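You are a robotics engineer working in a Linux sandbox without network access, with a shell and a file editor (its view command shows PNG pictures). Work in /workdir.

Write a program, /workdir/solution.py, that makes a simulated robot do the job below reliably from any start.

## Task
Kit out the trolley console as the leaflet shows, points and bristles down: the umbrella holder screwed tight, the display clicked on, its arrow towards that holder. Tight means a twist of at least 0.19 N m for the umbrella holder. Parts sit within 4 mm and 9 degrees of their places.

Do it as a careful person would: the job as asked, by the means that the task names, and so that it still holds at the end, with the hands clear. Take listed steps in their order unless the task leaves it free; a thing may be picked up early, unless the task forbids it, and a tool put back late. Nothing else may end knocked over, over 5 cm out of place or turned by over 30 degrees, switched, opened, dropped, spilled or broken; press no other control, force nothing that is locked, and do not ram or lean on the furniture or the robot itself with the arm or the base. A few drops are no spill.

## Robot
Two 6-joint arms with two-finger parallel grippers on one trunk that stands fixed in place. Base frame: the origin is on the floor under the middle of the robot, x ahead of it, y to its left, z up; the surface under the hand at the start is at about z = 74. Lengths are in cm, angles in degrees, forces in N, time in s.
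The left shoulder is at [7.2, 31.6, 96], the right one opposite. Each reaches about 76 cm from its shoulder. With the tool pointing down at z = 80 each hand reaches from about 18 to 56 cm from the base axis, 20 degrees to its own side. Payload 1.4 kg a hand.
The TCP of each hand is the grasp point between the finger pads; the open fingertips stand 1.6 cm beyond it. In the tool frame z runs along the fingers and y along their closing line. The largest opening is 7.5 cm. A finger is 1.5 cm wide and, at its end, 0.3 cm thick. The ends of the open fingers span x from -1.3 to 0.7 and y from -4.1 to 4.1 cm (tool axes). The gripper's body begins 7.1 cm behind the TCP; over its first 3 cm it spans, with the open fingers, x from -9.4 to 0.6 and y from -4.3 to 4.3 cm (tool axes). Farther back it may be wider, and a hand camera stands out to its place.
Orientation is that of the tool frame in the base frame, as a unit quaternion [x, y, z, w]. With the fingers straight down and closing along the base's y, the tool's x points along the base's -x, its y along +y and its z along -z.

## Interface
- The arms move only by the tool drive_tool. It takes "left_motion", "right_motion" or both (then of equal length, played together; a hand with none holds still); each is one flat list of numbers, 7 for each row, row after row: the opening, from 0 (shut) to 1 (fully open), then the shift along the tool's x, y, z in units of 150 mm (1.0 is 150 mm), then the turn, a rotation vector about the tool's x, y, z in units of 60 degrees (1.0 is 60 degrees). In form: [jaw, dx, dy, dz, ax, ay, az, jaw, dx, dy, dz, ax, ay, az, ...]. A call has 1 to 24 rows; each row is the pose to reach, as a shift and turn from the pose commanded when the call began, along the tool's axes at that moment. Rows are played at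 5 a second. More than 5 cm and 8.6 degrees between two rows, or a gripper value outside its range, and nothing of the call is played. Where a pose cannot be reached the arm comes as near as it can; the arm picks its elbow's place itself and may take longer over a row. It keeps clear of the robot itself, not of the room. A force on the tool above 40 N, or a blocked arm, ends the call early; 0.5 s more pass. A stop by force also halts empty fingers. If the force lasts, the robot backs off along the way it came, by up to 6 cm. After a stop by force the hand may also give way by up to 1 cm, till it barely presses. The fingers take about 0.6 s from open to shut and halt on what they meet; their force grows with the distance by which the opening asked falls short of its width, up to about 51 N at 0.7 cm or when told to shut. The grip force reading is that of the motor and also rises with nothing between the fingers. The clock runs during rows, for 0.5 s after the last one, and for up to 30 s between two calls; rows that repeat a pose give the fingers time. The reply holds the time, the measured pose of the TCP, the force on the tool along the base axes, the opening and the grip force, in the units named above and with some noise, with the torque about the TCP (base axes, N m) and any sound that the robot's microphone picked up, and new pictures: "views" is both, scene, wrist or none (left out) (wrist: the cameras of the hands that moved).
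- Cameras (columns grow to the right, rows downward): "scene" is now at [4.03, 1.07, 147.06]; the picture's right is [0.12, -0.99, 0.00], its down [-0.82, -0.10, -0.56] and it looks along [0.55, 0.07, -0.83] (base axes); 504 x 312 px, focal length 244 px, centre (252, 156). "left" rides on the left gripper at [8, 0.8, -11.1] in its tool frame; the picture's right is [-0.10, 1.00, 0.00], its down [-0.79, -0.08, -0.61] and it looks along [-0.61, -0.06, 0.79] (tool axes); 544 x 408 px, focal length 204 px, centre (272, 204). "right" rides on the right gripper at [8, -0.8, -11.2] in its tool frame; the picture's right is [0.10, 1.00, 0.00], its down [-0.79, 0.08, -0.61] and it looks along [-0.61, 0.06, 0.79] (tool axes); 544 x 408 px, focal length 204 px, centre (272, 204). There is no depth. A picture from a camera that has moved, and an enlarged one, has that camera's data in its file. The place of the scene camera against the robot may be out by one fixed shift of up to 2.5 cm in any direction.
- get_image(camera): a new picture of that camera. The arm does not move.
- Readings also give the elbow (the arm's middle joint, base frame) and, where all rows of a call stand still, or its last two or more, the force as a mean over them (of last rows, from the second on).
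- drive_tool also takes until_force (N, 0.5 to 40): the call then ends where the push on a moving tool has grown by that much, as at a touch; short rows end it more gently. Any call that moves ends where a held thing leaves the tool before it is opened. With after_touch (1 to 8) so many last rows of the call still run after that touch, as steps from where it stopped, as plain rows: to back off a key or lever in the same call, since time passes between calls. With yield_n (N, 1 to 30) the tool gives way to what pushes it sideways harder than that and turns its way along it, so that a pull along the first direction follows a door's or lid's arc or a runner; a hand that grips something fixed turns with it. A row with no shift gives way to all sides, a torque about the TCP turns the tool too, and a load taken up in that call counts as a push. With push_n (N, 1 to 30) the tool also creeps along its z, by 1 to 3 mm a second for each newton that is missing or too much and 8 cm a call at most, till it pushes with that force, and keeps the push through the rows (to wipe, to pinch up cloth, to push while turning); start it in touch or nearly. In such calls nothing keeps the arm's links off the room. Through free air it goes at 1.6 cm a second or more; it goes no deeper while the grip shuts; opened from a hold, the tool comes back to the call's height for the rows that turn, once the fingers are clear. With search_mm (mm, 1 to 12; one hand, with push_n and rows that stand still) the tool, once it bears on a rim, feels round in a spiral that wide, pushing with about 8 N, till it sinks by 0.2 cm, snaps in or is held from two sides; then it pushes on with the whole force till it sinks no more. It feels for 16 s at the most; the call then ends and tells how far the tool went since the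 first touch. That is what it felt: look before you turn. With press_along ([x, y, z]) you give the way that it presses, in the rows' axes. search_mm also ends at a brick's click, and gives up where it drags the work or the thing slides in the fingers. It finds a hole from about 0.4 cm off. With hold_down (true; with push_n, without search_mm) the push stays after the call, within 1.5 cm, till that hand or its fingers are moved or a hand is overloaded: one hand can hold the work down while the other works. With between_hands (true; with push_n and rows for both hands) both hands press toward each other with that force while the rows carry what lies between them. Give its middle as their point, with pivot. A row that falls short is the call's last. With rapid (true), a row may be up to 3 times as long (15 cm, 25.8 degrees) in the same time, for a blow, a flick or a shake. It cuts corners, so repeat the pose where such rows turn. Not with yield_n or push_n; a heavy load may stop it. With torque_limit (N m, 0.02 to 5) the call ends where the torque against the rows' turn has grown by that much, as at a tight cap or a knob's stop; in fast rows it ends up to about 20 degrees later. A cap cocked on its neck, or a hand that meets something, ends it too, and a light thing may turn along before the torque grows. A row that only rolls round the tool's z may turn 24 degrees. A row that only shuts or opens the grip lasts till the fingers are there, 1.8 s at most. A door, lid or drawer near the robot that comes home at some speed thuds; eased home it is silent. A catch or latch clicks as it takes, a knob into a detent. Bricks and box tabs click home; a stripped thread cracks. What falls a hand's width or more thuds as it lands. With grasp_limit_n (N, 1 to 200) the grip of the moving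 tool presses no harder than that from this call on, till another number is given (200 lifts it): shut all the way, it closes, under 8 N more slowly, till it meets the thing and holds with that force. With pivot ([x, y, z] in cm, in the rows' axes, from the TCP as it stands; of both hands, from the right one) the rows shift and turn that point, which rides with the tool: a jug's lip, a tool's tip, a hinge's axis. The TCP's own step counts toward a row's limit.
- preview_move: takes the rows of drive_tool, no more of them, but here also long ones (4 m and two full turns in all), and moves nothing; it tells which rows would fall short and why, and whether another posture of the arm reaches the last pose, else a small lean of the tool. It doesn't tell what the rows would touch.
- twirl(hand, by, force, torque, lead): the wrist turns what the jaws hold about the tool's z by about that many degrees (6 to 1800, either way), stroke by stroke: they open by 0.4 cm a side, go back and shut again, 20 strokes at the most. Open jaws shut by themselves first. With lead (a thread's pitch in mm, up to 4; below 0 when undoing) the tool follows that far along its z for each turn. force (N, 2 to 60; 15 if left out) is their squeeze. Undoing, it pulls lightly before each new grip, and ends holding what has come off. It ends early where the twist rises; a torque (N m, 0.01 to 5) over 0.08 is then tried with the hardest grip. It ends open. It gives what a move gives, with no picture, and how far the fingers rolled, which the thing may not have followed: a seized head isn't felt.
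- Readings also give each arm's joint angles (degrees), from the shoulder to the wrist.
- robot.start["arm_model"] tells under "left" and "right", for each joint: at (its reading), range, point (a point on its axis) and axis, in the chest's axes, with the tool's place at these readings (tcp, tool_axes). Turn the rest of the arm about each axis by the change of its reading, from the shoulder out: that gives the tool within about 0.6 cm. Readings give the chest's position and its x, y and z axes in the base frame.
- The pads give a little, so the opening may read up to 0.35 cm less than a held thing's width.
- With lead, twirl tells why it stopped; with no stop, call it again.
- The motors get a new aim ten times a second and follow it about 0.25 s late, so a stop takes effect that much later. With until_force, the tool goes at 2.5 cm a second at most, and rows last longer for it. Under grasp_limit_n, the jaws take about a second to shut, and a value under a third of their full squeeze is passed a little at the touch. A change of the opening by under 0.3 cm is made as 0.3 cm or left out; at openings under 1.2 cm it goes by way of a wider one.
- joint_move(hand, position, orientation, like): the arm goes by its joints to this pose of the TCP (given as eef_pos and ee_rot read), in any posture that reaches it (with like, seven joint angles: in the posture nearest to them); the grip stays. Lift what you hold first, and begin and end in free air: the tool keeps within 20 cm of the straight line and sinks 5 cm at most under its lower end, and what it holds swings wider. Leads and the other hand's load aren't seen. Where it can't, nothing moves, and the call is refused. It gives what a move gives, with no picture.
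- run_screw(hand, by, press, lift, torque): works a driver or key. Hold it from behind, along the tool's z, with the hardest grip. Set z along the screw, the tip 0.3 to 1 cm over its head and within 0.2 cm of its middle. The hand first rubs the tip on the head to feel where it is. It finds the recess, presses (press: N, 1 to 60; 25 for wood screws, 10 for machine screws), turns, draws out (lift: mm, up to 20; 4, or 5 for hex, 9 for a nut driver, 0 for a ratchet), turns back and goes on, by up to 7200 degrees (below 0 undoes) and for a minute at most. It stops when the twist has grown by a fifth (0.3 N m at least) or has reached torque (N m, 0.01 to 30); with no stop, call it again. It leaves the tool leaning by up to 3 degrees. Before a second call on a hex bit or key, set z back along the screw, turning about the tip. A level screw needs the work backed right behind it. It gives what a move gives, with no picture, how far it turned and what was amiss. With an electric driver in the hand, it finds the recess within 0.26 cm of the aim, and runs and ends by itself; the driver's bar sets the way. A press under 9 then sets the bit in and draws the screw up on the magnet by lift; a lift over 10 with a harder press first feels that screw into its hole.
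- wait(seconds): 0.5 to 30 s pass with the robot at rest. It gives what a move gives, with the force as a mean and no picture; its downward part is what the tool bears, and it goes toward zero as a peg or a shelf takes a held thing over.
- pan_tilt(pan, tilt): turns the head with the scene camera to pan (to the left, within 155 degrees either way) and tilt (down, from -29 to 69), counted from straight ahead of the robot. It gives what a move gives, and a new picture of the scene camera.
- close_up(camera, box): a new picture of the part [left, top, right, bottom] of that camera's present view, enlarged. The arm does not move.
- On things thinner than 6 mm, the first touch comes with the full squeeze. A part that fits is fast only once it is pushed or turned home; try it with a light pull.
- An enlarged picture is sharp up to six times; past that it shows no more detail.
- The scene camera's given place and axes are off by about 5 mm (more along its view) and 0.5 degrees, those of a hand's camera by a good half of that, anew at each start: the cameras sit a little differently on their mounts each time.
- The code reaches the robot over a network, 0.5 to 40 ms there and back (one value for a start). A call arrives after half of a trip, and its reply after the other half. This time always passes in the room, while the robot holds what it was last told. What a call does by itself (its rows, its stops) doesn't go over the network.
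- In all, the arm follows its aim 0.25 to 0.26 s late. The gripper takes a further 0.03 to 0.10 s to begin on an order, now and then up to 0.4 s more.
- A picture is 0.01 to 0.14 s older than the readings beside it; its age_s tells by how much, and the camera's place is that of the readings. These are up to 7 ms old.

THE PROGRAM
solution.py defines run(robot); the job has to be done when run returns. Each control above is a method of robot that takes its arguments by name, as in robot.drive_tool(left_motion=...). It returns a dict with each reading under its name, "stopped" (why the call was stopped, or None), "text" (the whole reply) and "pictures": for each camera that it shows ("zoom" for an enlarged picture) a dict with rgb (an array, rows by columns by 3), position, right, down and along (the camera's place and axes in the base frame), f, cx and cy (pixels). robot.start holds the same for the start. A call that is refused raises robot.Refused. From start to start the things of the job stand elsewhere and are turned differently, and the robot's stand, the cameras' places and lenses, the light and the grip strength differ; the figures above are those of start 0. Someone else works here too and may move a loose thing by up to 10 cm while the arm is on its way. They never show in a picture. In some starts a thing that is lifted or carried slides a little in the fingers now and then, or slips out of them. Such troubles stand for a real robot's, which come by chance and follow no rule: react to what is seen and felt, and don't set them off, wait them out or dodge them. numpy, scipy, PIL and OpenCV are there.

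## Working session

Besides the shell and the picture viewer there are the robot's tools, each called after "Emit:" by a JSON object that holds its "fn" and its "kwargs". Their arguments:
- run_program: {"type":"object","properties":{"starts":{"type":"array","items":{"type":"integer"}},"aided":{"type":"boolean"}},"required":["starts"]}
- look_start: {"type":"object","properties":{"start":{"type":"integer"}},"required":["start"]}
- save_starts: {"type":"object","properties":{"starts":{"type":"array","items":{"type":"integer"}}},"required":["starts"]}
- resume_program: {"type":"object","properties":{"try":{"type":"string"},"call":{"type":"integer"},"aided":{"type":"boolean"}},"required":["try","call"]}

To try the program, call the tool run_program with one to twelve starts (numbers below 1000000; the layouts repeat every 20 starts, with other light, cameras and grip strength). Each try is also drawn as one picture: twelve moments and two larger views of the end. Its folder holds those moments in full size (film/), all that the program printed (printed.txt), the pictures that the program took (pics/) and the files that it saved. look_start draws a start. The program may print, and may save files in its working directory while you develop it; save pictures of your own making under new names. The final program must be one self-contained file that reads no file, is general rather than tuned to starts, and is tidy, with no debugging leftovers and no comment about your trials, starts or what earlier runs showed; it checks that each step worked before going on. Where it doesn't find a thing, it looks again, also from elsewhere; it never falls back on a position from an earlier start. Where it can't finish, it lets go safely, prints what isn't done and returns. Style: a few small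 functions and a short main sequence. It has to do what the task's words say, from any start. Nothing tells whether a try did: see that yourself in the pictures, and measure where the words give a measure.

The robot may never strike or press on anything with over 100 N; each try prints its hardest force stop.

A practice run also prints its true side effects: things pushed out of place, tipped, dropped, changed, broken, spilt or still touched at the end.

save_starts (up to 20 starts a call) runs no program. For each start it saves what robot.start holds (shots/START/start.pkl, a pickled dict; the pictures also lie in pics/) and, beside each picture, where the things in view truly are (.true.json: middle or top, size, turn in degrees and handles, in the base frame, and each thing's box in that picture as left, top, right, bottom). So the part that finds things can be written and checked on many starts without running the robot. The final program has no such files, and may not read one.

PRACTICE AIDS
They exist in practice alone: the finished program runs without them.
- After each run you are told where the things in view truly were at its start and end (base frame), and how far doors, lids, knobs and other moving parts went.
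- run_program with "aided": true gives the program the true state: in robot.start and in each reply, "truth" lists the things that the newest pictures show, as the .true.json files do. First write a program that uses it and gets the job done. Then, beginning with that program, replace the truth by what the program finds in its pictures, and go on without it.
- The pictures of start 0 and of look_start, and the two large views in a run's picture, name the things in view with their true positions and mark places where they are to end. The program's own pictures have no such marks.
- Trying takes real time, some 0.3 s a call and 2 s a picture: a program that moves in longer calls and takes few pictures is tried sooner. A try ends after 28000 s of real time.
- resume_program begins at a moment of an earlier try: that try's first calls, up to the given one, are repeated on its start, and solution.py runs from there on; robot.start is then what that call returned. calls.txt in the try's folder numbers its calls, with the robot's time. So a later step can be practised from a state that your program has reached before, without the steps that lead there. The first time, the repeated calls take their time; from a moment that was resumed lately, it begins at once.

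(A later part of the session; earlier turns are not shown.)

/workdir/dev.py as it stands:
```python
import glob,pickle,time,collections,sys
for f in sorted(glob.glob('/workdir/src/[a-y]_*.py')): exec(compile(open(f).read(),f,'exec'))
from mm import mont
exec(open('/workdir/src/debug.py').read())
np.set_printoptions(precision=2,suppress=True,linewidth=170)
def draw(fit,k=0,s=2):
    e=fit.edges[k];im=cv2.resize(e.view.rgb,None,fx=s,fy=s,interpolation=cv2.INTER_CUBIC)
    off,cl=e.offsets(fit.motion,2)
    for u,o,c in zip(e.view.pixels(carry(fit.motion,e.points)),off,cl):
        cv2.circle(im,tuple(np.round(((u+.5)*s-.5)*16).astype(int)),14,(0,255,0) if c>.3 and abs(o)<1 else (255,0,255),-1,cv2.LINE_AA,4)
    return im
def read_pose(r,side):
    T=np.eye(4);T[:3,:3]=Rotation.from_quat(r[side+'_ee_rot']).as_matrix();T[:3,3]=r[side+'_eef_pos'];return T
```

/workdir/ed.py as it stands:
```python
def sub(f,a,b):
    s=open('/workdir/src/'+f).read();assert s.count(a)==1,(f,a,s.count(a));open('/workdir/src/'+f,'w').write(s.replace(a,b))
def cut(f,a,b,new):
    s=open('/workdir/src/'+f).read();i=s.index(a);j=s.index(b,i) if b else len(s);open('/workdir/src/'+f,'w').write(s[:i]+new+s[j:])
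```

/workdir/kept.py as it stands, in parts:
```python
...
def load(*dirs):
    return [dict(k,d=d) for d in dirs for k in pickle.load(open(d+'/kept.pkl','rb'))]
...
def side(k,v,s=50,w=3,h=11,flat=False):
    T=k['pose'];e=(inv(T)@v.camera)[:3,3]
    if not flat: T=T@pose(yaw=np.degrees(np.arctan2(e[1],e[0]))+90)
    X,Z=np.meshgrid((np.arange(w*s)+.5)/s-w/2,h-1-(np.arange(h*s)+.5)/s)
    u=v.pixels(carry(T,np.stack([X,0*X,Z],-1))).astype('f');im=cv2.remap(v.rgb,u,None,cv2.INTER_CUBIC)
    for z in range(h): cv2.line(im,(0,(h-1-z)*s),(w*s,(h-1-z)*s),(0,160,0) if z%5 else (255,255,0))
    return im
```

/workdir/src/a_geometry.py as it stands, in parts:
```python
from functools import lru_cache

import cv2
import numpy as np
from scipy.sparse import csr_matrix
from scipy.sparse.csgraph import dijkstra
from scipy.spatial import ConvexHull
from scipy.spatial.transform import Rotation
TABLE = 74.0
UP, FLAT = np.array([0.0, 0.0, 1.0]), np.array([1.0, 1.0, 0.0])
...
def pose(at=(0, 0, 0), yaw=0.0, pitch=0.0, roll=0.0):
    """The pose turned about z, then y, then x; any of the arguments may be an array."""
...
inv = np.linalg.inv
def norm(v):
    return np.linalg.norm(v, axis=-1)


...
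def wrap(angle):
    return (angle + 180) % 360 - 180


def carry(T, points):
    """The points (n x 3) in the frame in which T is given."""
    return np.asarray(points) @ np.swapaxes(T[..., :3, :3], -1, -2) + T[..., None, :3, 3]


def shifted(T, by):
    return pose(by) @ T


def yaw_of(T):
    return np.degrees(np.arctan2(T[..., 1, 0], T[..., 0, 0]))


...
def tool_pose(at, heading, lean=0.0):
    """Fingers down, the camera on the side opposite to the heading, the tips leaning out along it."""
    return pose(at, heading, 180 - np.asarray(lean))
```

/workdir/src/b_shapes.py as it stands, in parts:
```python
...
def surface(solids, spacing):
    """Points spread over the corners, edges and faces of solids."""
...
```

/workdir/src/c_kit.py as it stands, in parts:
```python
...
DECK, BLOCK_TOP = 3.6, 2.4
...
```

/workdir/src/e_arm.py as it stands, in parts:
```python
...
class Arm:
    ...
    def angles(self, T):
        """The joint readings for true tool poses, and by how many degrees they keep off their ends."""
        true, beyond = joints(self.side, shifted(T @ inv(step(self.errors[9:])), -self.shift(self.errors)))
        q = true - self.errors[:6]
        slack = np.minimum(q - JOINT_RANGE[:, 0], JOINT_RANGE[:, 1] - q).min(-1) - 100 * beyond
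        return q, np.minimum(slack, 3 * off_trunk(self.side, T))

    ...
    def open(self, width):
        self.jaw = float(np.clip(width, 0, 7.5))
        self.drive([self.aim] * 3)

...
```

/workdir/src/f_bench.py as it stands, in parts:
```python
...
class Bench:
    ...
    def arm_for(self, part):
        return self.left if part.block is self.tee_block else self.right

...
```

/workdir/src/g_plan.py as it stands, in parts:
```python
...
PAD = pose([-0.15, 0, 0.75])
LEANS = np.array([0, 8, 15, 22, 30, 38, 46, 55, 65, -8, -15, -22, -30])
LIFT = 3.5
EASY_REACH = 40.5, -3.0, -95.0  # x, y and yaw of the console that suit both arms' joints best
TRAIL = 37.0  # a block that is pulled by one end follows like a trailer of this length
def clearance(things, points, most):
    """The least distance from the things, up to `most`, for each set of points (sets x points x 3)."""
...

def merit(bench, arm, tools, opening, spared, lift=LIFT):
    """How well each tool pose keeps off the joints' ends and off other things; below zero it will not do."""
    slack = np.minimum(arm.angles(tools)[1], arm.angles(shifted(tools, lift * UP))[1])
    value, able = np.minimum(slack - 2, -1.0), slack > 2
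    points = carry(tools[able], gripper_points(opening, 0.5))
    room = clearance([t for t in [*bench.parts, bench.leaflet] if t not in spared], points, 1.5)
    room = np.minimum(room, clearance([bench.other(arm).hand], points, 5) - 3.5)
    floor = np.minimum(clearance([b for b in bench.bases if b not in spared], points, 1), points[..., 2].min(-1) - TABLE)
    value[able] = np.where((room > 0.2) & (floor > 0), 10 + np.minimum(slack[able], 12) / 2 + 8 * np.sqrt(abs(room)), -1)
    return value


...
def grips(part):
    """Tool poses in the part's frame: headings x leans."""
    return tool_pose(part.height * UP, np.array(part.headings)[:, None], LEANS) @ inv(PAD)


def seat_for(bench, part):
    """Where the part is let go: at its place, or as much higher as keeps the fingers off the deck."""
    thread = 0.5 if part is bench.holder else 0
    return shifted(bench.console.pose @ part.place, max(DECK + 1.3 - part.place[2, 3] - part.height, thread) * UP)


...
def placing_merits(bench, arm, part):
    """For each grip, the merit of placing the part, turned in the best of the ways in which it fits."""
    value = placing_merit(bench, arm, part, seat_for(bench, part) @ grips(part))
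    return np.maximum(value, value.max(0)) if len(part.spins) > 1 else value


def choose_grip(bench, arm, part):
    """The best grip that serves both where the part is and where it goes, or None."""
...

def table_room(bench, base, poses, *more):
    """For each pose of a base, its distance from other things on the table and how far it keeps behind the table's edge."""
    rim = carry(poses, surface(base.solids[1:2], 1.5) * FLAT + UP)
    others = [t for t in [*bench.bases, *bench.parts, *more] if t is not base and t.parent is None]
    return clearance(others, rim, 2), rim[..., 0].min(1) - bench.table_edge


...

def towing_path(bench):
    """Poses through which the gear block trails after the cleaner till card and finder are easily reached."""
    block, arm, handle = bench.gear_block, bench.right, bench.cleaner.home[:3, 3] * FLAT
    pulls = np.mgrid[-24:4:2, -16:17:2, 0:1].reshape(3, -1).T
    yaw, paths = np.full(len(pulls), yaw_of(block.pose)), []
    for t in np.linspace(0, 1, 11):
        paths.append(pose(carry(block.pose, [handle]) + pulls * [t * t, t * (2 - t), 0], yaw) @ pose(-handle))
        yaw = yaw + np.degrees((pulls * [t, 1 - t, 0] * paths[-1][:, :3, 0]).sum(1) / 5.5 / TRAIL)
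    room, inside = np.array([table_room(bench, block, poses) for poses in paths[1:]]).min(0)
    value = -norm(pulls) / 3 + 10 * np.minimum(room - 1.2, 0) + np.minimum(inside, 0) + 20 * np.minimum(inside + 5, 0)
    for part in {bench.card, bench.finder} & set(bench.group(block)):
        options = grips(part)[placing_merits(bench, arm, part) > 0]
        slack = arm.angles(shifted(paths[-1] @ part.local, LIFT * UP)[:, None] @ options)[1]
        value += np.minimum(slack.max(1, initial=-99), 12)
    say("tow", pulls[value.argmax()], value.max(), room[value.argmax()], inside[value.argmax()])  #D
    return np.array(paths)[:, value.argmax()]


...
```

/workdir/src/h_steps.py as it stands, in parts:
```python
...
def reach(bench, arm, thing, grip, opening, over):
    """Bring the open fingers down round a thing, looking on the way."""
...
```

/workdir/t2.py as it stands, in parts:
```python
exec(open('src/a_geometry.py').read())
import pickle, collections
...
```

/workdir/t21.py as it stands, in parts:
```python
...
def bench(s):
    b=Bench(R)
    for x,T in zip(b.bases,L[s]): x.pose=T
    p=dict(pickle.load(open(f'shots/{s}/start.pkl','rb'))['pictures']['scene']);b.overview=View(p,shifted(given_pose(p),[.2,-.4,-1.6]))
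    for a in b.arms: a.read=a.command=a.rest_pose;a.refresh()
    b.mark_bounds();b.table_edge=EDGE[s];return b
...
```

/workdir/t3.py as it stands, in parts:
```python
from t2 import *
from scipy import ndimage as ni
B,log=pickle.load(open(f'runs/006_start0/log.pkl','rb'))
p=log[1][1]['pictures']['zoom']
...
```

```bash
cd /workdir && cp -r src src_v21 && cat > e1.py <<'E'
from ed import *
sub('a_geometry.py','from scipy.sparse import csr_matrix','from scipy import ndimage\nfrom scipy.sparse import csr_matrix')
sub('a_geometry.py','from scipy.spatial import ConvexHull','from scipy.spatial import ConvexHull, KDTree')
sub('g_plan.py','''def merit(bench, arm, tools, opening, spared, lift=LIFT):
    """How well each tool pose keeps off the joints' ends and off other things; below zero it will not do."""
    slack = np.minimum(arm.angles(tools)[1], arm.angles(shifted(tools, lift * UP))[1])
''','''def slack_at(arm, tools, lift):
    return np.minimum(arm.angles(tools)[1], arm.angles(shifted(tools, lift * UP))[1])


def merit(bench, arm, tools, opening, spared, lift=LIFT):
    """How well each tool pose keeps off the joints' ends and off other things; below zero it will not do."""
    slack = slack_at(arm, tools, lift)
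''')
cut('g_plan.py','def table_room','def towing_path','''# the console's walls that can be pinched: the place, the heading along the wall, and its thickness
WALLS = ([((0.5, 6.48), 0, 4.6)] + [((-10.2, y), 0, 1.1) for y in (-8.2, -2.7, 2.7, 8.2)]
         + [((-12.96, y), 90, 1.1) for y in (-5.4, 0, 5.4)])
PINCHES = [(tool_pose([*at, DECK - 0.4 - width / 12], heading + turn, lean) @ inv(PAD), width)
           for at, heading, width in WALLS for turn in (0, 180) for lean in LEANS[1:7]]


def pinch_cost(grip, width):
    """The thick wall and a moderate lean give the surest hold."""
    return 2.8 - width / 4 + abs(grip[2, 0] - 0.35) / 2 + abs(grip[1, 3]) / 40


def table_room(bench, base, poses, *more):
    """For each pose of a base, its distance from other things on the table and how far it keeps behind the table's edge."""
    rim = carry(poses, surface(base.solids[1:2], 1.5) * FLAT + UP)
    others = [t for t in [*bench.bases, *bench.parts, *more] if t is not base and t.parent is None]
    return clearance(others, rim, 2), rim[..., 0].min(-1) - bench.table_edge


def cheapest_way(cells, toll, start, ends):
    """Flat indices of the cheapest way through a grid's open cells, each cell having a cost for ending there."""
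    nodes, places = np.flatnonzero(cells), np.argwhere(cells)
    a, b = KDTree(places).query_pairs(1.8, output_type="ndarray").T
    lengths = norm(places[a] - places[b]) * (toll[cells][a] + toll[cells][b])
    first = np.searchsorted(nodes, start)
    cost, before = dijkstra(csr_matrix((lengths, (a, b)), (len(nodes),) * 2), False, first, True)
    way = [(ends[cells] + cost / 200).argmin()]
    while way[-1] != first:
        way.append(before[way[-1]])
    return nodes[way[::-1]]


def next_drag(bench):
    """Arm, grip, wall thickness and path for the first of the few drags that bring the console within easy reach."""
    start, (best_x, best_y, best_yaw) = bench.console.pose, EASY_REACH
    goal = pose([max(best_x, bench.table_edge + 10), best_y, TABLE], best_yaw)
    x, y, yaw = np.mgrid[-6:36:1.5, -30:30:1.5, -15:376:7.5]
    poses = shifted(goal @ pose(yaw=yaw), np.stack([x, y, 0 * x], -1))
    far = np.hypot(norm(poses[..., :3, 3] - start[:3, 3]), (yaw - (yaw_of(start) - best_yaw) % 360) / 5)
    here = far.argmin()
    poses.reshape(-1, 4, 4)[here] = start
    room, inside = np.stack([table_room(bench, bench.console, row, bench.leaflet) for row in poses], 1)
    free = (room > np.minimum(far / 4 - 1.2, 0.3)) & (inside > np.minimum(inside.flat[here] - 2, -4))
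    free.flat[here] = True
    toll = 1 + 2 * (2 - room) ** 2 + np.maximum(-inside, 0)
    flaws = np.hypot(norm(poses[..., :3, 3] - goal[:3, 3]), wrap(yaw_of(poses) - best_yaw) / 4) - 0.8 * room
    flaws += 10 * np.maximum(0.5 - room, 0) + 3 * np.maximum(-inside, 0)
    options = []
    for arm in bench.arms:
        for grip, width in PINCHES:
            slack = np.full(free.shape, -9, np.float32)
            slack[free] = slack_at(arm, poses[free] @ grip, 4)
            regions = ndimage.label(slack > np.minimum(far - 1, 5), np.ones((3, 3, 3)), np.int16)[0]
            options.append((arm, grip, width, regions, pinch_cost(grip, width) + np.maximum(12 - slack, 0) / 8))
    for _ in range(3):
        flaws = np.min([flaws] + [least_by_region(flaws, regions) + cost for *_, regions, cost in options], 0)
    best = flaws.flat[here], None
    return best[1]


''')
E
echo
```

```text
(no output)
```

```bash
cd /workdir && python3 - <<'E'
s=open('e1.py').read()
i=s.index('    options = []');j=s.rindex("''')")
s=s[:i]+'''    options = []
    for arm, (grip, width) in product(bench.arms, PINCHES):
        slack = np.full(free.shape, -9, np.float32)
        slack[free] = slack_at(arm, poses[free] @ grip, 4)
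        if not pinchable(bench, arm, start[None] @ grip, width)[0]:
            slack[far < 3] = -9
        regions = ndimage.label(slack > np.minimum(far - 1, 5), np.ones((3, 3, 3)), np.int16)[0]
        options.append((arm, grip, width, regions, np.maximum(12 - slack, 0) / 8 + float(pinch_cost(grip, width))))
    least, best = flaws.flat[here], None
    for *_, regions, cost in options * 4:
        flaws = np.minimum(flaws, least_by_region(flaws, regions) + cost)
    for arm, grip, width, regions, cost in options:
        if least_by_region(flaws, regions).flat[here] + cost.flat[here] < least:
            way = cheapest_way(regions == regions.flat[here], toll, here, flaws)
            way = way[np.cumprod(pinchable(bench, arm, poses.reshape(-1, 4, 4)[way] @ grip, width)) > 0]
            if len(way) > 1 and flaws.flat[way[-1]] + cost.flat[here] < least:
                least, best = flaws.flat[way[-1]] + cost.flat[here], (arm, grip, width, poses.reshape(-1, 4, 4)[way])
    return best


'''+s[j:]
s=s.replace('''def table_room(bench, base, poses, *more):
    """For''','''def pinchable(bench, arm, tools, width):
    return merit(bench, arm, tools, width + 1.6, [bench.console], 4) > 0


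def table_room(bench, base, poses, *more):
    """For''').replace('''def cheapest_way(''','''def least_by_region(values, regions):
    least = np.full(regions.max() + 1, np.inf)
    np.minimum.at(least, regions[regions > 0], values[regions > 0])
    return least[regions]


def cheapest_way(''')
open('e1.py','w').write(s)
E
python3 e1.py && cat > t27.py <<'E'
from t21 import *
import resource
def sim(b,rng):
    o=[]
    for k in range(7):
        r=next_drag(b)
        if r is None: break
        arm,g,w,path=r
        room=table_room(b,b.console,path,b.leaflet)
        b.console.pose=path[-1]@pose(rng.normal(0,.3,3)*FLAT,rng.normal(0,1.2))
        T=b.console.pose
        o.append(f'{arm.side[0]}{w:.0f}/{lean(g):.0f}({g[0,3]:.0f},{g[1,3]:.0f}) n{len(path)} r{room[0].min():.1f} i{room[1].min():.0f}>({T[0,3]:.0f},{T[1,3]:.0f},{yaw_of(T):.0f})')
    return o
if __name__=='__main__':
  for s in eval(sys.argv[1]):
    b=bench(s);t=time.time();o=sim(b,np.random.default_rng(s))
    print(s,f'{time.time()-t:.0f}s',resource.getrusage(0).ru_maxrss//1024,*o,flush=True)
E
(python3 t27.py 'range(0,10)' > o1.txt 2>&1 &  python3 t27.py 'range(10,20)' > o2.txt 2>&1; wait); cat o1.txt o2.txt
```

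```text
Traceback (most recent call last):
  File "/workdir/t27.py", line 16, in <module>
    b=bench(s);t=time.time();o=sim(b,np.random.default_rng(s))
                               ~~~^^^^^^^^^^^^^^^^^^^^^^^^^^^^
  File "/workdir/t27.py", line 6, in sim
    r=next_drag(b)
  File "/workdir/src/g_plan.py", line 197, in next_drag
    for arm, (grip, width) in product(bench.arms, PINCHES):
                              ^^^^^^^
NameError: name 'product' is not defined
Traceback (most recent call last):
  File "/workdir/t27.py", line 16, in <module>
    b=bench(s);t=time.time();o=sim(b,np.random.default_rng(s))
                               ~~~^^^^^^^^^^^^^^^^^^^^^^^^^^^^
  File "/workdir/t27.py", line 6, in sim
    r=next_drag(b)
  File "/workdir/src/g_plan.py", line 197, in next_drag
    for arm, (grip, width) in product(bench.arms, PINCHES):
                              ^^^^^^^
NameError: name 'product' is not defined
```

```bash
cd /workdir && python3 - <<'E'
from ed import *
sub('a_geometry.py','from functools import lru_cache\n','from functools import lru_cache\nfrom itertools import product\n')
E
export OMP_NUM_THREADS=1 OPENBLAS_NUM_THREADS=1; (python3 t27.py 'range(0,10)' > o1.txt 2>&1 &  python3 t27.py 'range(10,20)' > o2.txt 2>&1; wait); cat o1.txt o2.txt
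```

```text
0 9s 207 l1/8(-13,-0) n13 r1.0 i6>(37,1,-95)
1 8s 210 r5/38(1,6) n10 r1.1 i0>(46,-3,-97)
2 6s 210 l5/8(0,6) n15 r0.7 i1>(40,-0,-98)
3 7s 210 r5/38(1,6) n12 r1.1 i0>(47,-5,-96)
4 13s 210 r5/30(1,6) n7 r0.8 i5>(54,-4,-132) r5/22(1,6) n9 r0.3 i0>(43,-3,-95) r5/8(1,6) n2 r0.1 i0>(43,-4,-93)
5 6s 210 l5/22(0,6) n8 r0.7 i-0>(43,-3,-49)
6 13s 211 r1/38(-13,1) n6 r1.5 i10>(55,-3,107) r5/8(1,6) n22 r1.4 i-0>(44,-3,-93)
7 8s 211 r1/38(-10,8) n22 r2.0 i0>(44,-3,-96)
8 7s 211 l1/8(-13,-0) n10 r1.0 i2>(40,-1,-95)
9 13s 212 r5/30(-0,6) n3 r2.0 i15>(57,-3,108) r5/8(1,6) n22 r2.0 i1>(40,-3,-95)
10 9s 208 r5/22(1,6) n15 r2.0 i0>(43,-3,-95)
11 9s 210 l5/30(-0,6) n24 r0.4 i-1>(43,-3,-96)
12 8s 210 r5/8(1,6) n11 r0.9 i-0>(39,-9,-87)
13 8s 210 l5/15(0,6) n19 r2.0 i2>(40,-3,-95)
14 7s 210 r5/8(1,6) n11 r1.1 i1>(40,-9,-99)
15 9s 211 l1/30(-11,-3) n13 r2.0 i0>(47,-3,-96)
16 8s 211 l5/8(1,6) n24 r0.9 i0>(41,3,-101)
17 7s 211 l5/15(0,6) n14 r2.0 i2>(41,-3,-97)
18 11s 211 l5/8(1,6) n5 r2.0 i7>(51,-2,106) r5/8(1,6) n22 r2.0 i-0>(42,-4,-94)
19 8s 211 r5/22(1,6) n11 r2.0 i0>(43,-3,-96)
```

```bash
cd /workdir && python3 -c "
import pickle,numpy as np
G=pickle.load(open('goals.pkl','rb'))
for s,T in G.items(): print(s,T[:2,3].round(1),np.degrees(np.arctan2(T[1,0],T[0,0])).round(),end='; ')
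"; ./lg 25 019 | grep -E "goal|pinch|refind (console|gear)" | head -12; cat > t28.py <<'E'
from t21 import *
b=bench(5)
b.console.pose=pose([43,-3,74],-49)
for yaw in range(-45,-101,-5):
    xs,ys=np.mgrid[33:55:1.5,-9:7:1.5]
    P=pose(np.stack([xs,ys,74+0*xs],-1),yaw)
    room,inside=table_room(b,b.console,P,b.leaflet)
    print(yaw,np.where(inside>-4,room,-9).max(1).round(1))
E
python3 t28.py
```

```text
0 [37.5  1.5] -95.0; 1 [46. -3.] -95.0; 2 [40.5  0. ] -95.0; 3 [48.  -4.5] -95.0; 4 [43.  -4.5] -95.0; 5 [40.5 -3. ] -95.0; 6 [44. -3.] -95.0; 7 [44. -3.] -95.0; 8 [40.5 -1.5] -95.0; 9 [40.5 -3. ] -95.0; 10 [43. -3.] -95.0; 11 [43.  0.] -95.0; 12 [ 42.  -10.5] -95.0; 13 [40.5 -3. ] -95.0; 14 [40.5 -9. ] -95.0; 15 [47. -3.] -95.0; 16 [40.5  1.5] -88.0; 17 [40.5 -3. ] -95.0; 18 [42. -3.] -95.0; 19 [43. -3.] -95.0; console goal [38.11 -2.44] -95.08 87.81 [19. 22. 18. 18. 18. 22. 18. 22. 22. 22. 19.]
pinch left 4.60 15 15
 refind console .81 [38.53 -2.31] -95.38
 refind gear block .74 [45.45 -29.35] -103.05
console goal [38.53 -2.31] -95.38 .00 [19. 22. 18. 18. 18. 22. 19. 22. 22. 22. 20.]
 refind console .81 [38.52 -2.31] -95.37
 refind console .81 [38.61 -2.31] -95.75
 refind console .78 [38.62 -2.31] -95.76
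 refind console .75 [38.62 -2.32] -95.75
 refind console .73 [38.62 -2.32] -95.76
 refind console .73 [38.62 -2.32] -95.78
 refind console .74 [38.62 -2.32] -95.78
-45 [-9.  -9.  -9.  -9.  -9.   1.7  1.4  1.   0.8  1.   1.3  1.3  1.1  1.  -0. ]
-50 [-9.  -9.  -9.  -9.  -9.   1.7  0.9  0.7  0.1  0.4  0.8  0.9  0.7  0.5  0.3]
-55 [-9.  -9.  -9.  -9.  -9.   0.6  0.4  0.3 -0.3 -0.   0.3  0.6  0.4  0.2  0.2]
-60 [-9.  -9.  -9.  -9.   0.9  0.4  0.1 -0.3 -0.5 -0.3 -0.   0.3  0.2  0.  -0.1]
-65 [-9.  -9.  -9.  -9.   0.6 -0.4 -0.2 -0.4 -0.6 -0.5 -0.2  0.1  0.2 -0.  -0.2]
-70 [-9.  -9.  -9.   0.6 -0.2 -0.5 -0.2 -0.4 -0.6 -0.6 -0.3  0.   0.2  0.  -0.2]
-75 [-9.  -9.  -9.   0.3 -0.1 -0.3 -0.2 -0.2 -0.4 -0.6 -0.3  0.1  0.4  0.2 -0. ]
-80 [-9.  -9.   0.9  0.2 -0.1 -0.2 -0.   0.  -0.2 -0.4 -0.1  0.2  0.5  0.4  0.2]
-85 [-9.  -9.   0.7  0.5  0.4  0.3  0.2  0.3  0.1 -0.1  0.1  0.4  0.7  0.7  0.5]
-90 [-9.   0.7  0.7  0.7  0.7  0.7  0.7  0.6  0.5  0.3  0.3  0.6  1.   1.   0.8]
-95 [-9.  -9.   0.7  0.7  0.7  0.8  1.   1.1  0.9  0.8  0.7  1.   1.3  1.5  1.3]
-100 [-9.  -9.   1.   0.7  0.9  1.1  1.4  1.2  0.9  0.8  1.1  1.5  1.6  1.4  1.2]
```

```bash
cd /workdir && python3 - <<'E'
from ed import *
sub('g_plan.py','''    free = (room > np.minimum(far / 4 - 1.2, 0.3)) & (inside > np.minimum(inside.flat[here] - 2, -4))
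    free.flat[here] = True
''','''    free = (room > -0.7) & (inside > -4) | (far < 2)
''')
sub('g_plan.py','flaws += 10 * np.maximum(0.5 - room, 0)','flaws += 4 * np.maximum(0.5 - room, 0)')
sub('g_plan.py','''        regions = ndimage.label(slack > np.minimum(far - 1, 5), np.ones((3, 3, 3)), np.int16)[0]
        options.append((arm, grip, width, regions, np.maximum(12 - slack, 0) / 8 + float(pinch_cost(grip, width))))
''','''        cost = np.maximum(12 - slack, 0) / 8 + float(pinch_cost(grip, width))
        for cells, brushing in ((room > 0.3) | (far < 2), 0), (free, 4):
            regions = ndimage.label(cells & (slack > np.minimum(far - 1, 5)), np.ones((3, 3, 3)), np.int16)[0]
            options.append((arm, grip, width, regions, cost + brushing))
''')
E
cat >> t27.py <<'E'
E
python3 - <<'E'
s=open('/workdir/t27.py').read()
s=s[:s.index("if __name__")]+'''def feas(b):
    o=[]
    for p in b.parts:
        g=choose_grip(b,b.arm_for(p),p)
        if g is None and p in (b.card,b.finder):
            b.gear_block.pose=towing_path(b)[-1];g=choose_grip(b,b.arm_for(p),p);o.append('tow')
        if g is None: o.append('NO '+p.name)
        p.parent,p.local=b.console,p.place
    return o
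def displace(b,rng,base):
    for k in range(200):
        a=rng.uniform(0,6.28);T=shifted(base.pose,rng.uniform(4,10)*np.array([np.cos(a),np.sin(a),0]))@pose(yaw=rng.uniform(-20,20))
        r,i=table_room(b,base,T[None],b.leaflet)
        if r[0]>0.3 and i[0]>0: base.pose=T;return
if __name__=='__main__':
  for s in eval(sys.argv[1]):
    b=bench(s%20);t=time.time();rng=np.random.default_rng(s)
    if s>=20: displace(b,rng,b.console)
    T=b.console.pose
    o=sim(b,rng)
    print(s,f'({T[0,3]:.0f},{T[1,3]:.0f},{yaw_of(T):.0f}) {time.time()-t:.0f}s',resource.getrusage(0).ru_maxrss//1024,*o,*feas(b),flush=True)
'''
open('/workdir/t27.py','w').write(s)
E
export OMP_NUM_THREADS=1 OPENBLAS_NUM_THREADS=1; (python3 t27.py 'range(0,20)' > o1.txt 2>&1 &  python3 t27.py 'range(20,40)' > o2.txt 2>&1; wait); cat o1.txt o2.txt
```

```text
0 (54,10,-90) 11s 274 l1/8(-13,-0) n13 r1.0 i6>(37,1,-95) tow
1 (59,2,-156) 10s 284 r5/38(1,6) n10 r1.1 i0>(46,-3,-97) tow
2 (44,2,9) 7s 284 l5/8(0,6) n15 r0.7 i1>(40,-0,-98)
3 (64,-7,-162) 8s 284 r5/38(1,6) n12 r1.1 i0>(47,-5,-96) tow
4 (60,-5,-166) 12s 284 r5/30(1,6) n7 r0.8 i5>(54,-4,-132) r5/22(1,6) n9 r0.3 i0>(43,-3,-95)
5 (52,-4,-5) 7s 284 l5/22(0,6) n14 r-0.2 i-1>(40,-3,-94)
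6 (64,-4,95) 15s 286 r1/38(-13,1) n6 r1.5 i10>(55,-3,107) r5/8(1,6) n22 r1.4 i-0>(44,-3,-93) tow
7 (61,-6,104) 9s 286 r1/38(-10,8) n22 r2.0 i0>(44,-3,-96) tow
8 (53,2,-87) 8s 286 l1/8(-13,-0) n10 r1.0 i2>(40,-1,-95)
9 (60,-2,90) 15s 286 r5/30(-0,6) n3 r2.0 i15>(57,-3,108) r5/8(1,6) n22 r2.0 i1>(40,-3,-95) tow
10 (58,-0,158) 11s 287 r5/22(1,6) n15 r2.0 i0>(43,-3,-95) tow
11 (54,10,52) 10s 287 l5/30(-0,6) n24 r0.4 i-1>(43,-3,-96) tow NO score card NO pitch fork
12 (52,-16,-150) 9s 287 r5/8(1,6) n11 r0.9 i-0>(39,-9,-87) tow
13 (52,-1,40) 9s 287 l5/15(0,6) n19 r2.0 i2>(40,-3,-95)
14 (50,-18,-169) 8s 287 r5/8(1,6) n11 r1.1 i1>(40,-9,-99)
15 (66,-4,-20) 10s 287 l1/30(-11,-3) n13 r2.0 i0>(47,-3,-96) tow
16 (51,4,89) 8s 287 l5/8(1,6) n24 r0.9 i0>(41,3,-101) tow
17 (50,0,0) 9s 287 l5/15(0,6) n14 r2.0 i2>(41,-3,-97)
18 (54,-1,80) 13s 287 l5/8(1,6) n5 r2.0 i7>(51,-2,106) r5/8(1,6) n22 r2.0 i-0>(42,-4,-94) tow
19 (57,-6,-168) 9s 287 r5/22(1,6) n11 r2.0 i0>(43,-3,-96) tow
20 (48,9,-107) 10s 275 r5/38(1,6) n9 r1.0 i6>(37,2,-94) tow
21 (55,4,-138) 9s 284 r5/30(1,6) n7 r1.1 i0>(46,-3,-97) tow
22 (41,6,-7) 7s 284 l5/8(0,6) n13 r0.7 i0>(41,0,-94)
23 (61,-15,-177) 8s 284 r5/22(1,6) n12 r1.1 i0>(48,-4,-94) tow
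24 (53,-5,-163) 8s 284 r5/22(1,6) n13 r0.3 i0>(43,-3,-96)
25 (49,-1,-17) 7s 284 l5/15(0,6) n12 r-0.2 i-1>(40,-3,-93)
26 (59,-4,78) 15s 285 r5/22(0,6) n5 r1.5 i10>(55,-3,107) r5/8(1,6) n22 r1.4 i-0>(44,-3,-95) tow
27 (64,-9,98) 15s 285 r1/30(-13,1) n4 r0.7 i15>(59,-9,100) r5/8(1,6) n23 r1.6 i-0>(44,-3,-93) tow
28 (50,7,-86) 9s 285 l5/30(-0,6) n8 r1.0 i2>(40,-2,-98)
29 (55,2,71) 10s 286 l5/15(0,6) n23 r0.9 i1>(40,-3,-97) tow
30 (51,-5,173) 10s 287 r5/8(1,6) n13 r2.0 i-0>(43,-3,-94) tow
31 (59,12,71) 10s 287 l5/30(-0,6) n27 r0.3 i-1>(44,-3,-96) tow NO score card NO pitch fork
32 (46,-14,-148) 10s 287 r5/8(1,6) n10 r0.9 i-0>(39,-9,-87) tow
33 (45,2,56) 9s 287 l5/15(0,6) n22 r0.8 i1>(40,-3,-95)
34 (47,-11,-164) 8s 287 r5/8(1,6) n11 r0.7 i1>(41,-9,-94)
35 (62,2,-3) 10s 287 l5/46(-0,6) n13 r2.0 i0>(47,-3,-97) tow
36 (44,9,89) 8s 287 l1/8(-10,3) n24 r1.6 i-1>(40,3,-95) tow
37 (47,-8,-17) 9s 287 l5/15(0,6) n11 r2.0 i4>(41,-3,-98)
38 (49,-0,89) 9s 287 r1/15(-10,-3) n24 r1.7 i-4>(42,-3,-94) tow
39 (50,-6,177) 9s 287 r5/8(1,6) n13 r2.0 i-0>(43,-3,-94) tow
```

```bash
cd /workdir && python3 - <<'E'
s=open('/workdir/t27.py').read()
s=s.replace('''    o=[]
    for p in b.parts:''','''    o=[];G=b.gear_block.pose
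    for p in b.parts:''').replace("        if g is None and p in (b.card,b.finder):","        while g is None and p in (b.card,b.finder) and o.count('tow')<2:").replace('''        p.parent,p.local=b.console,p.place
''','''        p.parent,p.local=b.console,p.place
        if p is b.finder: b.gear_block.pose=G
''').replace("    if s>=20: displace(b,rng,b.console)","    if s>=20: displace(b,rng,b.bases[s//1000])")
open('/workdir/t27.py','w').write(s)
E
export OMP_NUM_THREADS=1 OPENBLAS_NUM_THREADS=1; (python3 t27.py '[11,31]+list(range(40,80))' > o1.txt 2>&1 &  python3 t27.py 'range(80,120)' > o2.txt 2>&1; wait); cat o1.txt o2.txt | awk '{n=gsub(/>/,">")} n!=1||/NO/'
```

```text
11 (54,10,52) 10s 275 l5/30(-0,6) n24 r0.4 i-1>(43,-3,-96) tow tow NO laser finder
31 (59,12,71) 11s 284 l5/30(-0,6) n27 r0.3 i-1>(44,-3,-96) tow tow NO score card
46 (60,-0,85) 15s 285 l5/30(1,6) n4 r1.1 i10>(56,-2,108) r5/8(1,6) n22 r1.9 i-0>(44,-3,-94) tow
49 (56,-4,76) 16s 286 r5/15(0,6) n5 r1.3 i15>(57,-5,107) r5/8(1,6) n22 r1.9 i1>(41,-3,-93) tow
51 (50,7,34) 10s 287 l5/30(-0,6) n21 r0.4 i-1>(43,-3,-96) tow tow NO score card
66 (59,-3,85) 15s 293 r5/22(0,6) n4 r1.5 i10>(56,-3,109) r5/8(1,6) n22 r1.4 i-0>(44,-3,-96) tow
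78 (46,4,81) 13s 293 l5/8(1,6) n6 r1.8 i2>(46,1,115) r5/8(1,6) n21 r2.0 i-0>(43,-3,-94) tow
86 (60,1,107) 15s 285 l5/30(1,6) n4 r1.1 i10>(56,-1,106) r5/8(1,6) n22 r1.4 i-0>(44,-3,-95) tow
91 (50,8,65) 10s 287 l5/30(-0,6) n25 r0.4 i-1>(43,-3,-94) tow tow NO score card
104 (62,-9,-164) 11s 287 r5/30(1,6) n8 r0.8 i5>(54,-5,-134) r5/22(1,6) n9 r0.3 i0>(43,-4,-95)
106 (55,-2,81) 15s 287 l5/15(1,6) n5 r1.4 i9>(55,-1,107) r5/8(1,6) n23 r0.8 i-0>(44,-3,-96) tow
107 (52,-1,91) 14s 287 l5/8(1,6) n3 r1.5 i4>(50,-3,107) r5/8(1,6) n22 r2.0 i-0>(44,-2,-94) tow
111 (50,3,36) 10s 287 l5/30(-0,6) n22 r0.4 i-1>(43,-3,-96) tow tow NO laser finder
118 (57,-4,92) 13s 287 r5/15(0,6) n4 r1.1 i10>(54,-4,106) r5/8(1,6) n22 r2.0 i0>(42,-3,-94) tow
```

```bash
cd /workdir && cat > t29.py <<'E'
from t21 import *
for C in ((43,-3,-96),(43,-1.5,-95),(43,0,-95),(43,1.5,-95),(43,3,-95)):
    b=bench(11);b.console.pose=pose([*C[:2],74],C[2]);print(C,table_room(b,b.console,b.console.pose[None]))
    G=b.gear_block.pose
    for p in b.parts:
        g=choose_grip(b,b.arm_for(p),p);n=0
        while g is None and p in (b.card,b.finder) and n<3:
            dev.say=say;b.gear_block.pose=T=towing_path(b)[-1];dev.say=lambda *a:0;g=choose_grip(b,b.arm_for(p),p);n+=1
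            print('  ',p.name,T[:2,3],yaw_of(T).round(),g is not None)
        if g is None: print('   NO',p.name)
        if p in (b.card,b.finder): print('   place leans',[LEANS[r>0] for r in placing_merits(b,b.right,p)])
        p.parent,p.local=b.console,p.place
        if p is b.finder: b.gear_block.pose=G
E
python3 t29.py; ./lg 31 019 | grep -E "^tow|refind gear|console goal" | head -12
```

```text
(43, -3, -96) (array([0.51]), array([0.09]))
tow [-20 -12   0] 2.02 0.11 -3.26
   score card [ 43.82 -31.37] -75.0 True
   place leans [array([], dtype=int64), array([ 8, 15, 22, 30, 38, 46])]
   place leans [array([], dtype=int64), array([ 0,  8, 15, 22, 30, 38])]
(43, -1.5, -95) (array([0.47]), array([0.27]))
tow [-20  -8   0] 3.23 0.21 -2.67
   score card [ 43.93 -28.  ] -79.0 True
   place leans [array([], dtype=int64), array([15, 22, 30, 38])]
   place leans [array([], dtype=int64), array([ 0,  8, 15, 22, 30, 38])]
(43, 0, -95) (array([1.28]), array([0.27]))
tow [-20  -8   0] 11.42 1.03 -2.67
   score card [ 43.93 -28.  ] -79.0 True
   place leans [array([], dtype=int64), array([15, 22, 30, 38, 46])]
   place leans [array([], dtype=int64), array([ 8, 15, 22, 30, 38])]
(43, 1.5, -95) (array([1.18]), array([0.27]))
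tow [-20  -4   0] 14.57 1.65 -2.05
   score card [ 44.   -24.65] -83.0 True
   place leans [array([], dtype=int64), array([22, 30])]
   place leans [array([], dtype=int64), array([ 8, 15, 22, 30, 38])]
(43, 3, -95) (array([2.]), array([0.27]))
tow [-20  -2   0] 15.58 2.00 -1.72
   score card [ 44.01 -22.98] -85.0 True
   place leans [array([], dtype=int64), array([22, 30])]
   place leans [array([], dtype=int64), array([ 8, 15, 22, 30, 38])]
console goal [42.57 -.62] -90.34 42.83 [18. 22. 14. 18. 18. 21. 18. 22. 22. 22. 20.]
 refind gear block .74 [64.51 -20.11] -85.14
console goal [42.62 2.99] -90.35 6.47 [14. 22. 11. 14. 18. 22. 22. 22. 22. 22. 22.]
 refind gear block .74 [64.51 -20.11] -85.11
console goal [42.83 -.61] -90.45 20.29 [17. 22. 13. 18. 18. 20. 18. 22. 22. 22. 18.]
 refind gear block .74 [64.51 -20.12] -85.15
console goal [43.03 2.59] -91.27 7.37 [14. 22. 11. 14. 18. 22. 22. 22. 22. 22. 22.]
 refind gear block .74 [64.51 -20.11] -85.12
console goal [46.12 2.26] -108.56 5.71 [17. 22. 11. 14. 14. 18. 21. 22. 22. 22. 22.]
 refind gear block .74 [64.51 -20.11] -85.12
console goal [45.96 2.32] -108.16 .00 [17. 22. 11. 14. 14. 18. 22. 22. 22. 22. 22.]
tow [-22 -6 0] 11.18 1.14 -4.59
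```

```bash
cd /workdir && python3 - <<'E'
from ed import *
sub('g_plan.py','pulls * [t * t, t * (2 - t), 0], yaw)','pulls * [t ** 3, t * (2 - t), 0], yaw)')
sub('g_plan.py','(pulls * [t, 1 - t, 0] * paths[-1][:, :3, 0]).sum(1) / 5.5 / TRAIL)','(pulls * [3 * t * t, 2 - 2 * t, 0] * paths[-1][:, :3, 0]).sum(1) / 15 / TRAIL)')
sub('g_plan.py','np.linspace(0, 1, 11)','np.linspace(0, 1, 16)')
sub('g_plan.py','''        slack = arm.angles(shifted(paths[-1] @ part.local, LIFT * UP)[:, None] @ options)[1]
        value += np.minimum(slack.max(1, initial=-99), 12)
''','''        slack = slack_at(arm, (paths[-1] @ part.local)[:, None] @ options, LIFT).max(1, initial=-99)
        value += np.minimum(slack, 12) + 3 * np.minimum(slack - 5, 0)
''')
E
python3 t29.py | grep -v place;export OMP_NUM_THREADS=1 OPENBLAS_NUM_THREADS=1; (python3 t27.py 'list(range(11,200,20))+list(range(1000,1020))' > o1.txt 2>&1 &  python3 t27.py 'list(range(1020,1030))+list(range(2000,2020))' > o2.txt 2>&1; wait); cat o1.txt o2.txt | awk '/tow tow/||/NO/' | cut -c1-250
```

```text
(43, -3, -96) (array([0.51]), array([0.09]))
tow [-20 -10   0] 3.60 0.20 -2.93
   score card [ 43.89 -29.72] -77.0 True
(43, -1.5, -95) (array([0.47]), array([0.27]))
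tow [-20  -6   0] 5.97 0.33 -2.33
   score card [ 43.97 -26.35] -81.0 True
(43, 0, -95) (array([1.28]), array([0.27]))
tow [-20  -6   0] 10.79 0.81 -2.33
   score card [ 43.97 -26.35] -81.0 True
(43, 1.5, -95) (array([1.18]), array([0.27]))
tow [-20  -4   0] 14.70 1.60 -2.02
   score card [ 44.   -24.68] -83.0 True
(43, 3, -95) (array([2.]), array([0.27]))
tow [-20  -2   0] 15.60 2.00 -1.70
   score card [ 44.01 -23.  ] -85.0 True
11 (54,10,52) 10s 273 l5/30(-0,6) n24 r0.4 i-1>(43,-3,-96) tow tow NO laser finder
31 (59,12,71) 11s 282 l5/30(-0,6) n27 r0.3 i-1>(44,-3,-96) tow tow NO score card
51 (50,7,34) 10s 282 l5/30(-0,6) n21 r0.4 i-1>(43,-3,-96) tow tow
91 (50,8,65) 10s 284 l5/30(-0,6) n25 r0.4 i-1>(43,-3,-94) tow tow NO score card
111 (50,3,36) 10s 284 l5/30(-0,6) n22 r0.4 i-1>(43,-3,-96) tow tow NO laser finder
131 (50,4,53) 10s 284 l5/30(-0,6) n24 r0.4 i-1>(44,-3,-95) tow tow NO score card
1002 (44,2,9) 7s 285 l5/8(0,6) n16 r0.4 i1>(40,0,-101) NO display
1003 (64,-7,-162) 7s 285 r5/38(1,6) n15 r0.6 i-1>(48,-4,-93) tow tow NO score card NO laser finder
1011 (54,10,52) 8s 285 l5/8(0,6) n22 r0.7 i0>(43,6,-98) tow tow NO laser finder
1015 (66,-4,-20) 8s 288 r1/38(-13,-1) n18 r0.6 i-0>(47,-2,-94) tow tow NO laser finder
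1021 (59,2,-156) 8s 311 r5/38(1,6) n9 r2.0 i2>(47,4,-96) tow tow NO laser finder
1022 (44,2,9) 8s 311 l5/15(0,6) n15 r2.0 i1>(41,-3,-95) NO display
2004 (60,-5,-166) 6s 311 r5/30(1,6) n9 r1.0 i1>(49,-7,-153) NO red chip
2011 (54,10,52) 12s 311 l5/30(-0,6) n24 r0.4 i-1>(43,-3,-94) tow tow
2015 (66,-4,-20) 10s 311 l1/30(-11,-3) n13 r2.0 i0>(47,-3,-94) tow NO blue chip NO red chip
```

```bash
cd /workdir && cat > t30.py <<'E'
from t27 import *
for s in eval(sys.argv[1]):
    b=bench(s%20);rng=np.random.default_rng(s)
    if s>=20: displace(b,rng,b.bases[s//1000])
    print(s,sim(b,rng),[(x.pose[:2,3].round(1),yaw_of(x.pose).round()) for x in b.bases])
    G=b.gear_block.pose
    for p in b.parts:
        g=choose_grip(b,b.arm_for(p),p);n=0
        while g is None and p in (b.card,b.finder) and n<3:
            print('   place leans',[LEANS[r>0] for r in placing_merits(b,b.right,p)])
            dev.say=say;b.gear_block.pose=T=towing_path(b)[-1];dev.say=lambda *a:0;g=choose_grip(b,b.arm_for(p),p);n+=1
            print('  ',p.name,T[:2,3],yaw_of(T).round(),g is not None)
        if g is None:
            a=b.arm_for(p);print('   NO',p.name,'place',[LEANS[r>0].tolist() for r in placing_merits(b,a,p)],'IK',[LEANS[r>2].tolist() for r in slack_at(a,seat_for(b,p)@grips(p),LIFT)],'take',[LEANS[r>0].tolist() for r in merit(b,a,p.pose@grips(p),p.width+1,[p])],'IK',[LEANS[r>2].tolist() for r in slack_at(a,p.pose@grips(p),LIFT)])
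        p.parent,p.local=b.console,p.place
        if p is b.finder: b.gear_block.pose=G
E
python3 t30.py '[11,31,1002,1003,1015,2004,2015]'
```

```text
11 ['l5/30(-0,6) n24 r0.4 i-1>(43,-3,-96)'] [(array([43.4, -3. ]), np.float64(-96.0)), (array([ 64. , -21.1]), np.float64(-86.0)), (array([52.6, 39.5]), np.float64(-85.0))]
   place leans [array([], dtype=int64), array([ 8, 15, 22, 30, 38, 46])]
tow [-14   8   0] 1.63 -0.50 3.82
   score card [ 49.88 -14.75] -97.0 False
   place leans [array([], dtype=int64), array([8])]
tow [-6 -4  0] 3.57 -0.50 -1.03
   score card [ 44.   -17.73] -90.0 True
   place leans [array([], dtype=int64), array([ 0,  8, 15, 22, 30, 38])]
tow [0 0 0] -6.03 -0.50 -1.03
   laser finder [ 44.   -17.73] -90.0 False
   place leans [array([], dtype=int64), array([ 0,  8, 15, 22, 30, 38])]
tow [0 0 0] -6.03 -0.50 -1.03
   laser finder [ 44.   -17.73] -90.0 False
   place leans [array([], dtype=int64), array([ 0,  8, 15, 22, 30, 38])]
tow [0 0 0] -6.03 -0.50 -1.03
   laser finder [ 44.   -17.73] -90.0 False
   NO laser finder place [[], [0, 8, 15, 22, 30, 38]] IK [[], [0, 8, 15, 22, 30, 38, 46, 55, 65]] take [[], []] IK [[0, 8, 15, -8, -15, -22, -30], [0, 8, 15, 22, 30, 38, 46, 55, 65, -8, -15]]
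31 ['l5/30(-0,6) n27 r0.3 i-1>(44,-3,-96)'] [(array([43.6, -2.8]), np.float64(-96.0)), (array([ 64. , -21.1]), np.float64(-86.0)), (array([52.6, 39.5]), np.float64(-85.0))]
   place leans [array([], dtype=int64), array([15, 22, 30, 38, 46])]
tow [-14   8   0] 1.63 -0.50 3.82
   score card [ 49.88 -14.75] -97.0 False
   place leans [array([], dtype=int64), array([], dtype=int64)]
tow [0 0 0] -416.00 -0.50 3.82
   score card [ 49.88 -14.75] -97.0 False
   place leans [array([], dtype=int64), array([], dtype=int64)]
tow [0 0 0] -416.00 -0.50 3.82
   score card [ 49.88 -14.75] -97.0 False
   NO score card place [[], []] IK [[-30], [15, 22, 30, 38, 46, 55, 65]] take [[-22, -30], [38, 46, 55, 65]] IK [[-22, -30], [38, 46, 55, 65]]
1002 ['l5/8(0,6) n16 r0.4 i1>(40,0,-101)'] [(array([40.1,  0.1]), np.float64(-101.0)), (array([ 40. , -24.3]), np.float64(-103.0)), (array([41.8, 26.7]), np.float64(-94.0))]
   NO display place [[], [15, 22, 30, 38, 46, 55, 65], [], []] IK [[], [0, 8, 15, 22, 30, 38, 46, 55, 65, -8, -15, -22], [0, 8, 15, 22, 30, 38, 46, 55, 65, -8, -15, -22], []] take [[0, 8, 15, 22, -8, -15, -22, -30], [0, -8, -15, -22, -30], [0, 8, 15, 22, 30, 38, 46, 55, -8], []] IK [[0, 8, 15, 22, -8, -15, -22, -30], [0, 8, 15, 22, -8, -15, -22, -30], [0, 8, 15, 22, 30, 38, 46, 55, -8, -15, -22, -30], []]
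1003 ['r5/38(1,6) n15 r0.6 i-1>(48,-4,-93)'] [(array([48. , -4.4]), np.float64(-93.0)), (array([ 59. , -30.9]), np.float64(-81.0)), (array([54.2, 19.3]), np.float64(-98.0))]
   place leans [array([], dtype=int64), array([30, 38, 46])]
tow [-6 16  0] 0.92 -0.50 0.47
   score card [ 52.56 -18.57] -105.0 False
   place leans [array([], dtype=int64), array([30, 38])]
tow [0 2 0] 6.33 -0.50 -0.01
   score card [ 52.39 -17.02] -109.0 False
   place leans [array([], dtype=int64), array([30])]
tow [0 2 0] 5.88 -0.50 -0.45
   score card [ 52.21 -15.46] -112.0 False
   NO score card place [[], []] IK [[-8, -15, -22, -30], [30, 38, 46, 55, 65]] take [[-8, -15, -22, -30], [30, 38, 46, 55, 65]] IK [[-8, -15, -22, -30], [30, 38, 46, 55, 65]]
   place leans [array([-8]), array([ 8, 15, 22, 30, 38])]
tow [0 0 0] -5.45 -0.50 -0.45
   laser finder [ 52.21 -15.46] -112.0 False
   place leans [array([-8]), array([ 8, 15, 22, 30, 38])]
tow [0 0 0] -5.45 -0.50 -0.45
   laser finder [ 52.21 -15.46] -112.0 False
   place leans [array([-8]), array([ 8, 15, 22, 30, 38])]
tow [0 0 0] -5.45 -0.50 -0.45
   laser finder [ 52.21 -15.46] -112.0 False
   NO laser finder place [[-8], [8, 15, 22, 30, 38]] IK [[-8, -15, -22, -30], [8, 15, 22, 30, 38, 46, 55, 65]] take [[], []] IK [[], [22, 30, 38, 46, 55, 65]]
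1015 ['r1/38(-13,-1) n18 r0.6 i-0>(47,-2,-94)'] [(array([46.9, -1.8]), np.float64(-94.0)), (array([ 57. , -25.4]), np.float64(-83.0)), (array([55.6, 27.2]), np.float64(-86.0))]
   place leans [array([], dtype=int64), array([30, 38, 46])]
tow [-6 12  0] 2.53 -0.50 0.11
   score card [ 50.77 -16.23] -102.0 True
   place leans [array([], dtype=int64), array([15, 22, 30, 38])]
tow [0 0 0] -5.00 -0.50 0.11
   laser finder [ 50.77 -16.23] -102.0 False
   place leans [array([], dtype=int64), array([15, 22, 30, 38])]
tow [0 0 0] -5.00 -0.50 0.11
   laser finder [ 50.77 -16.23] -102.0 False
   place leans [array([], dtype=int64), array([15, 22, 30, 38])]
tow [0 0 0] -5.00 -0.50 0.11
   laser finder [ 50.77 -16.23] -102.0 False
   NO laser finder place [[], [15, 22, 30, 38]] IK [[], [15, 22, 30, 38, 46, 55, 65]] take [[], []] IK [[-8, -15, -22, -30], [15, 22, 30, 38, 46, 55, 65]]
2004 ['r5/30(1,6) n9 r1.0 i1>(49,-7,-153)'] [(array([48.8, -7.4]), np.float64(-153.0)), (array([ 47.1, -30.7]), np.float64(-89.0)), (array([53.1, 16.3]), np.float64(-71.0))]
   NO red chip place [[], []] IK [[-15, -22, -30], [30, 38, 46, 55, 65]] take [[15, 22, 30, 38, 46, 55], []] IK [[15, 22, 30, 38, 46, 55, 65], []]
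2015 ['l1/30(-11,-3) n13 r2.0 i0>(47,-3,-94)'] [(array([46.7, -2.9]), np.float64(-94.0)), (array([ 61.9, -31.3]), np.float64(-89.0)), (array([60.5, 26.2]), np.float64(-101.0))]
   place leans [array([], dtype=int64), array([22, 30, 38, 46])]
tow [-16   4   0] 13.39 1.81 -3.79
   score card [ 45.84 -28.11] -94.0 True
   NO blue chip place [[8, 15, 22, 30, 38, 46, 55], [8, 15, 22, 30, 38, 46, 55]] IK [[8, 15, 22, 30, 38, 46, 55, 65], []] take [[], []] IK [[], []]
   NO red chip place [[0, 8, 15, 22, 30, 38, 46, 55, 65, -15, -22, -30], [0, 8, 15, 22, 30, 38, 46, 55, 65, -15, -22, -30]] IK [[0, 8, 15, 22, 30, 38, 46, 55, 65], [-15, -22, -30]] take [[], []] IK [[], []]
```

```bash
cd /workdir && python3 - <<'E'
from ed import *
sub('g_plan.py','''    value = -norm(pulls) / 3 + 10 * np.minimum(room - 1.2, 0) + np.minimum(inside, 0) + 20 * np.minimum(inside + 5, 0)
''','''    value = -norm(pulls) / 3 + 10 * np.minimum(room - 1.2, 0) + np.minimum(inside, 0) - 200 * ((room < -0.4) | (inside < -5))
''')
E
export OMP_NUM_THREADS=1 OPENBLAS_NUM_THREADS=1; (python3 t27.py 'list(range(11,200,20))+list(range(1000,1020))' > o1.txt 2>&1 &  python3 t27.py 'list(range(120,150))' > o2.txt 2>&1; wait); cat o1.txt o2.txt | awk '/tow tow/||/NO/' | cut -c1-250
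```

```text
91 (50,8,65) 9s 292 l5/30(-0,6) n25 r0.4 i-1>(43,-3,-94) tow tow NO score card
1002 (44,2,9) 7s 300 l5/8(0,6) n16 r0.4 i1>(40,0,-101) NO display
1003 (64,-7,-162) 7s 300 r5/38(1,6) n15 r0.6 i-1>(48,-4,-93) tow tow NO score card
```

```bash
cd /workdir && N=60 X='route' W=170 ./pt 38 display 021; ls runs/021_start38/s*.jpg
```

```text
===== display call 183 clock 364.90
display heading 90 lean 30 merit 41.51
 [38] look .66 1049 [.06 -.01 .1 .19 -.18 .02]
 [39] waiting display .87 128 [-. .06 . -. -. .05]
 reach 1.91 [-.09 -.07 -.03 -.33 .23 -.03] [-.7 1.3 2.]
 [40] look .68 482 [.02 .01 .03 .01 -.18 .]
 reach 0 [-.09 -.03 -.03 -.36 .27 -.14] [-2.1 1.1 2.2]
gripped 4.32 59.00
 [41] look .66 498 [-.03 -.01 -.04 .24 -.07 .07]
 [42] display .72 228 [.04 -.01 -.05 .08 .27 -.01]
lifted 4.39 [.8 .6 -3.] [.05 -.08 -.16]
 refind console .83 [43.1 -2.3] -94.07
hover 30.80 [28.92 27.71 117.76 8.14 16.92 28.45]
 TEXT 194 stopped in row 1 (right hand): the held thing left the tool; the commanded pose is now the measured one
Trouble: the arm was stopped on its way
 refind console .83 [43.11 -2.29] -94.07
 refind gear block .75 [48.87 -31.83] -78.08
 refind tee block .77 [54.01 28.31] -105.36
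display heading 90 lean 30 merit 41.51
 [43] look .59 1042 [-.06 .13 .07 -.32 .02 -.35]
 [44] waiting display .26 124 [-.03 -. -. . . -.08]
Trouble: the display is not where it was
 refind console .83 [43.1 -2.3] -94.07
 refind gear block .68 [48.87 -31.84] -78.07
 refind tee block .77 [54.01 28.31] -105.36
display heading 90 lean 30 merit 41.51
 [45] look .59 1038 [.06 -.01 -.02 -.03 .01 .]
 [46] waiting display .25 124 [-.03 -.03 -. -. . -.03]
Trouble: the display is not where it was
 refind console .83 [43.11 -2.29] -94.07
 refind gear block .68 [48.87 -31.84] -78.08
 refind tee block .77 [54.01 28.31] -105.36
display heading 90 lean 30 merit 41.51
 [47] look .59 1036 [-.05 .03 .03 .01 .02 -.02]
 [48] waiting display .25 124 [-.04 -.06 -. . -. .05]
Trouble: the display is not where it was
Traceback (most recent call last):
 File "solution.py", line 1403, in run
 try: fn(robot)
 ~~^^^^^^^
 File "solution.py", line 1432, in run
 persist(b,put,p)
 ~~~~~~~^^^^^^^^^
 File "solution.py", line 1356, in persist
 raise Trouble("a step keeps failing")
<run_path>.Trouble: a step keeps failing

real 527.40 cpu 31.85 pics 62
 
runs/021_start38/s0042.jpg
runs/021_start38/s0044.jpg
runs/021_start38/s0046.jpg
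runs/021_start38/s0048.jpg
```

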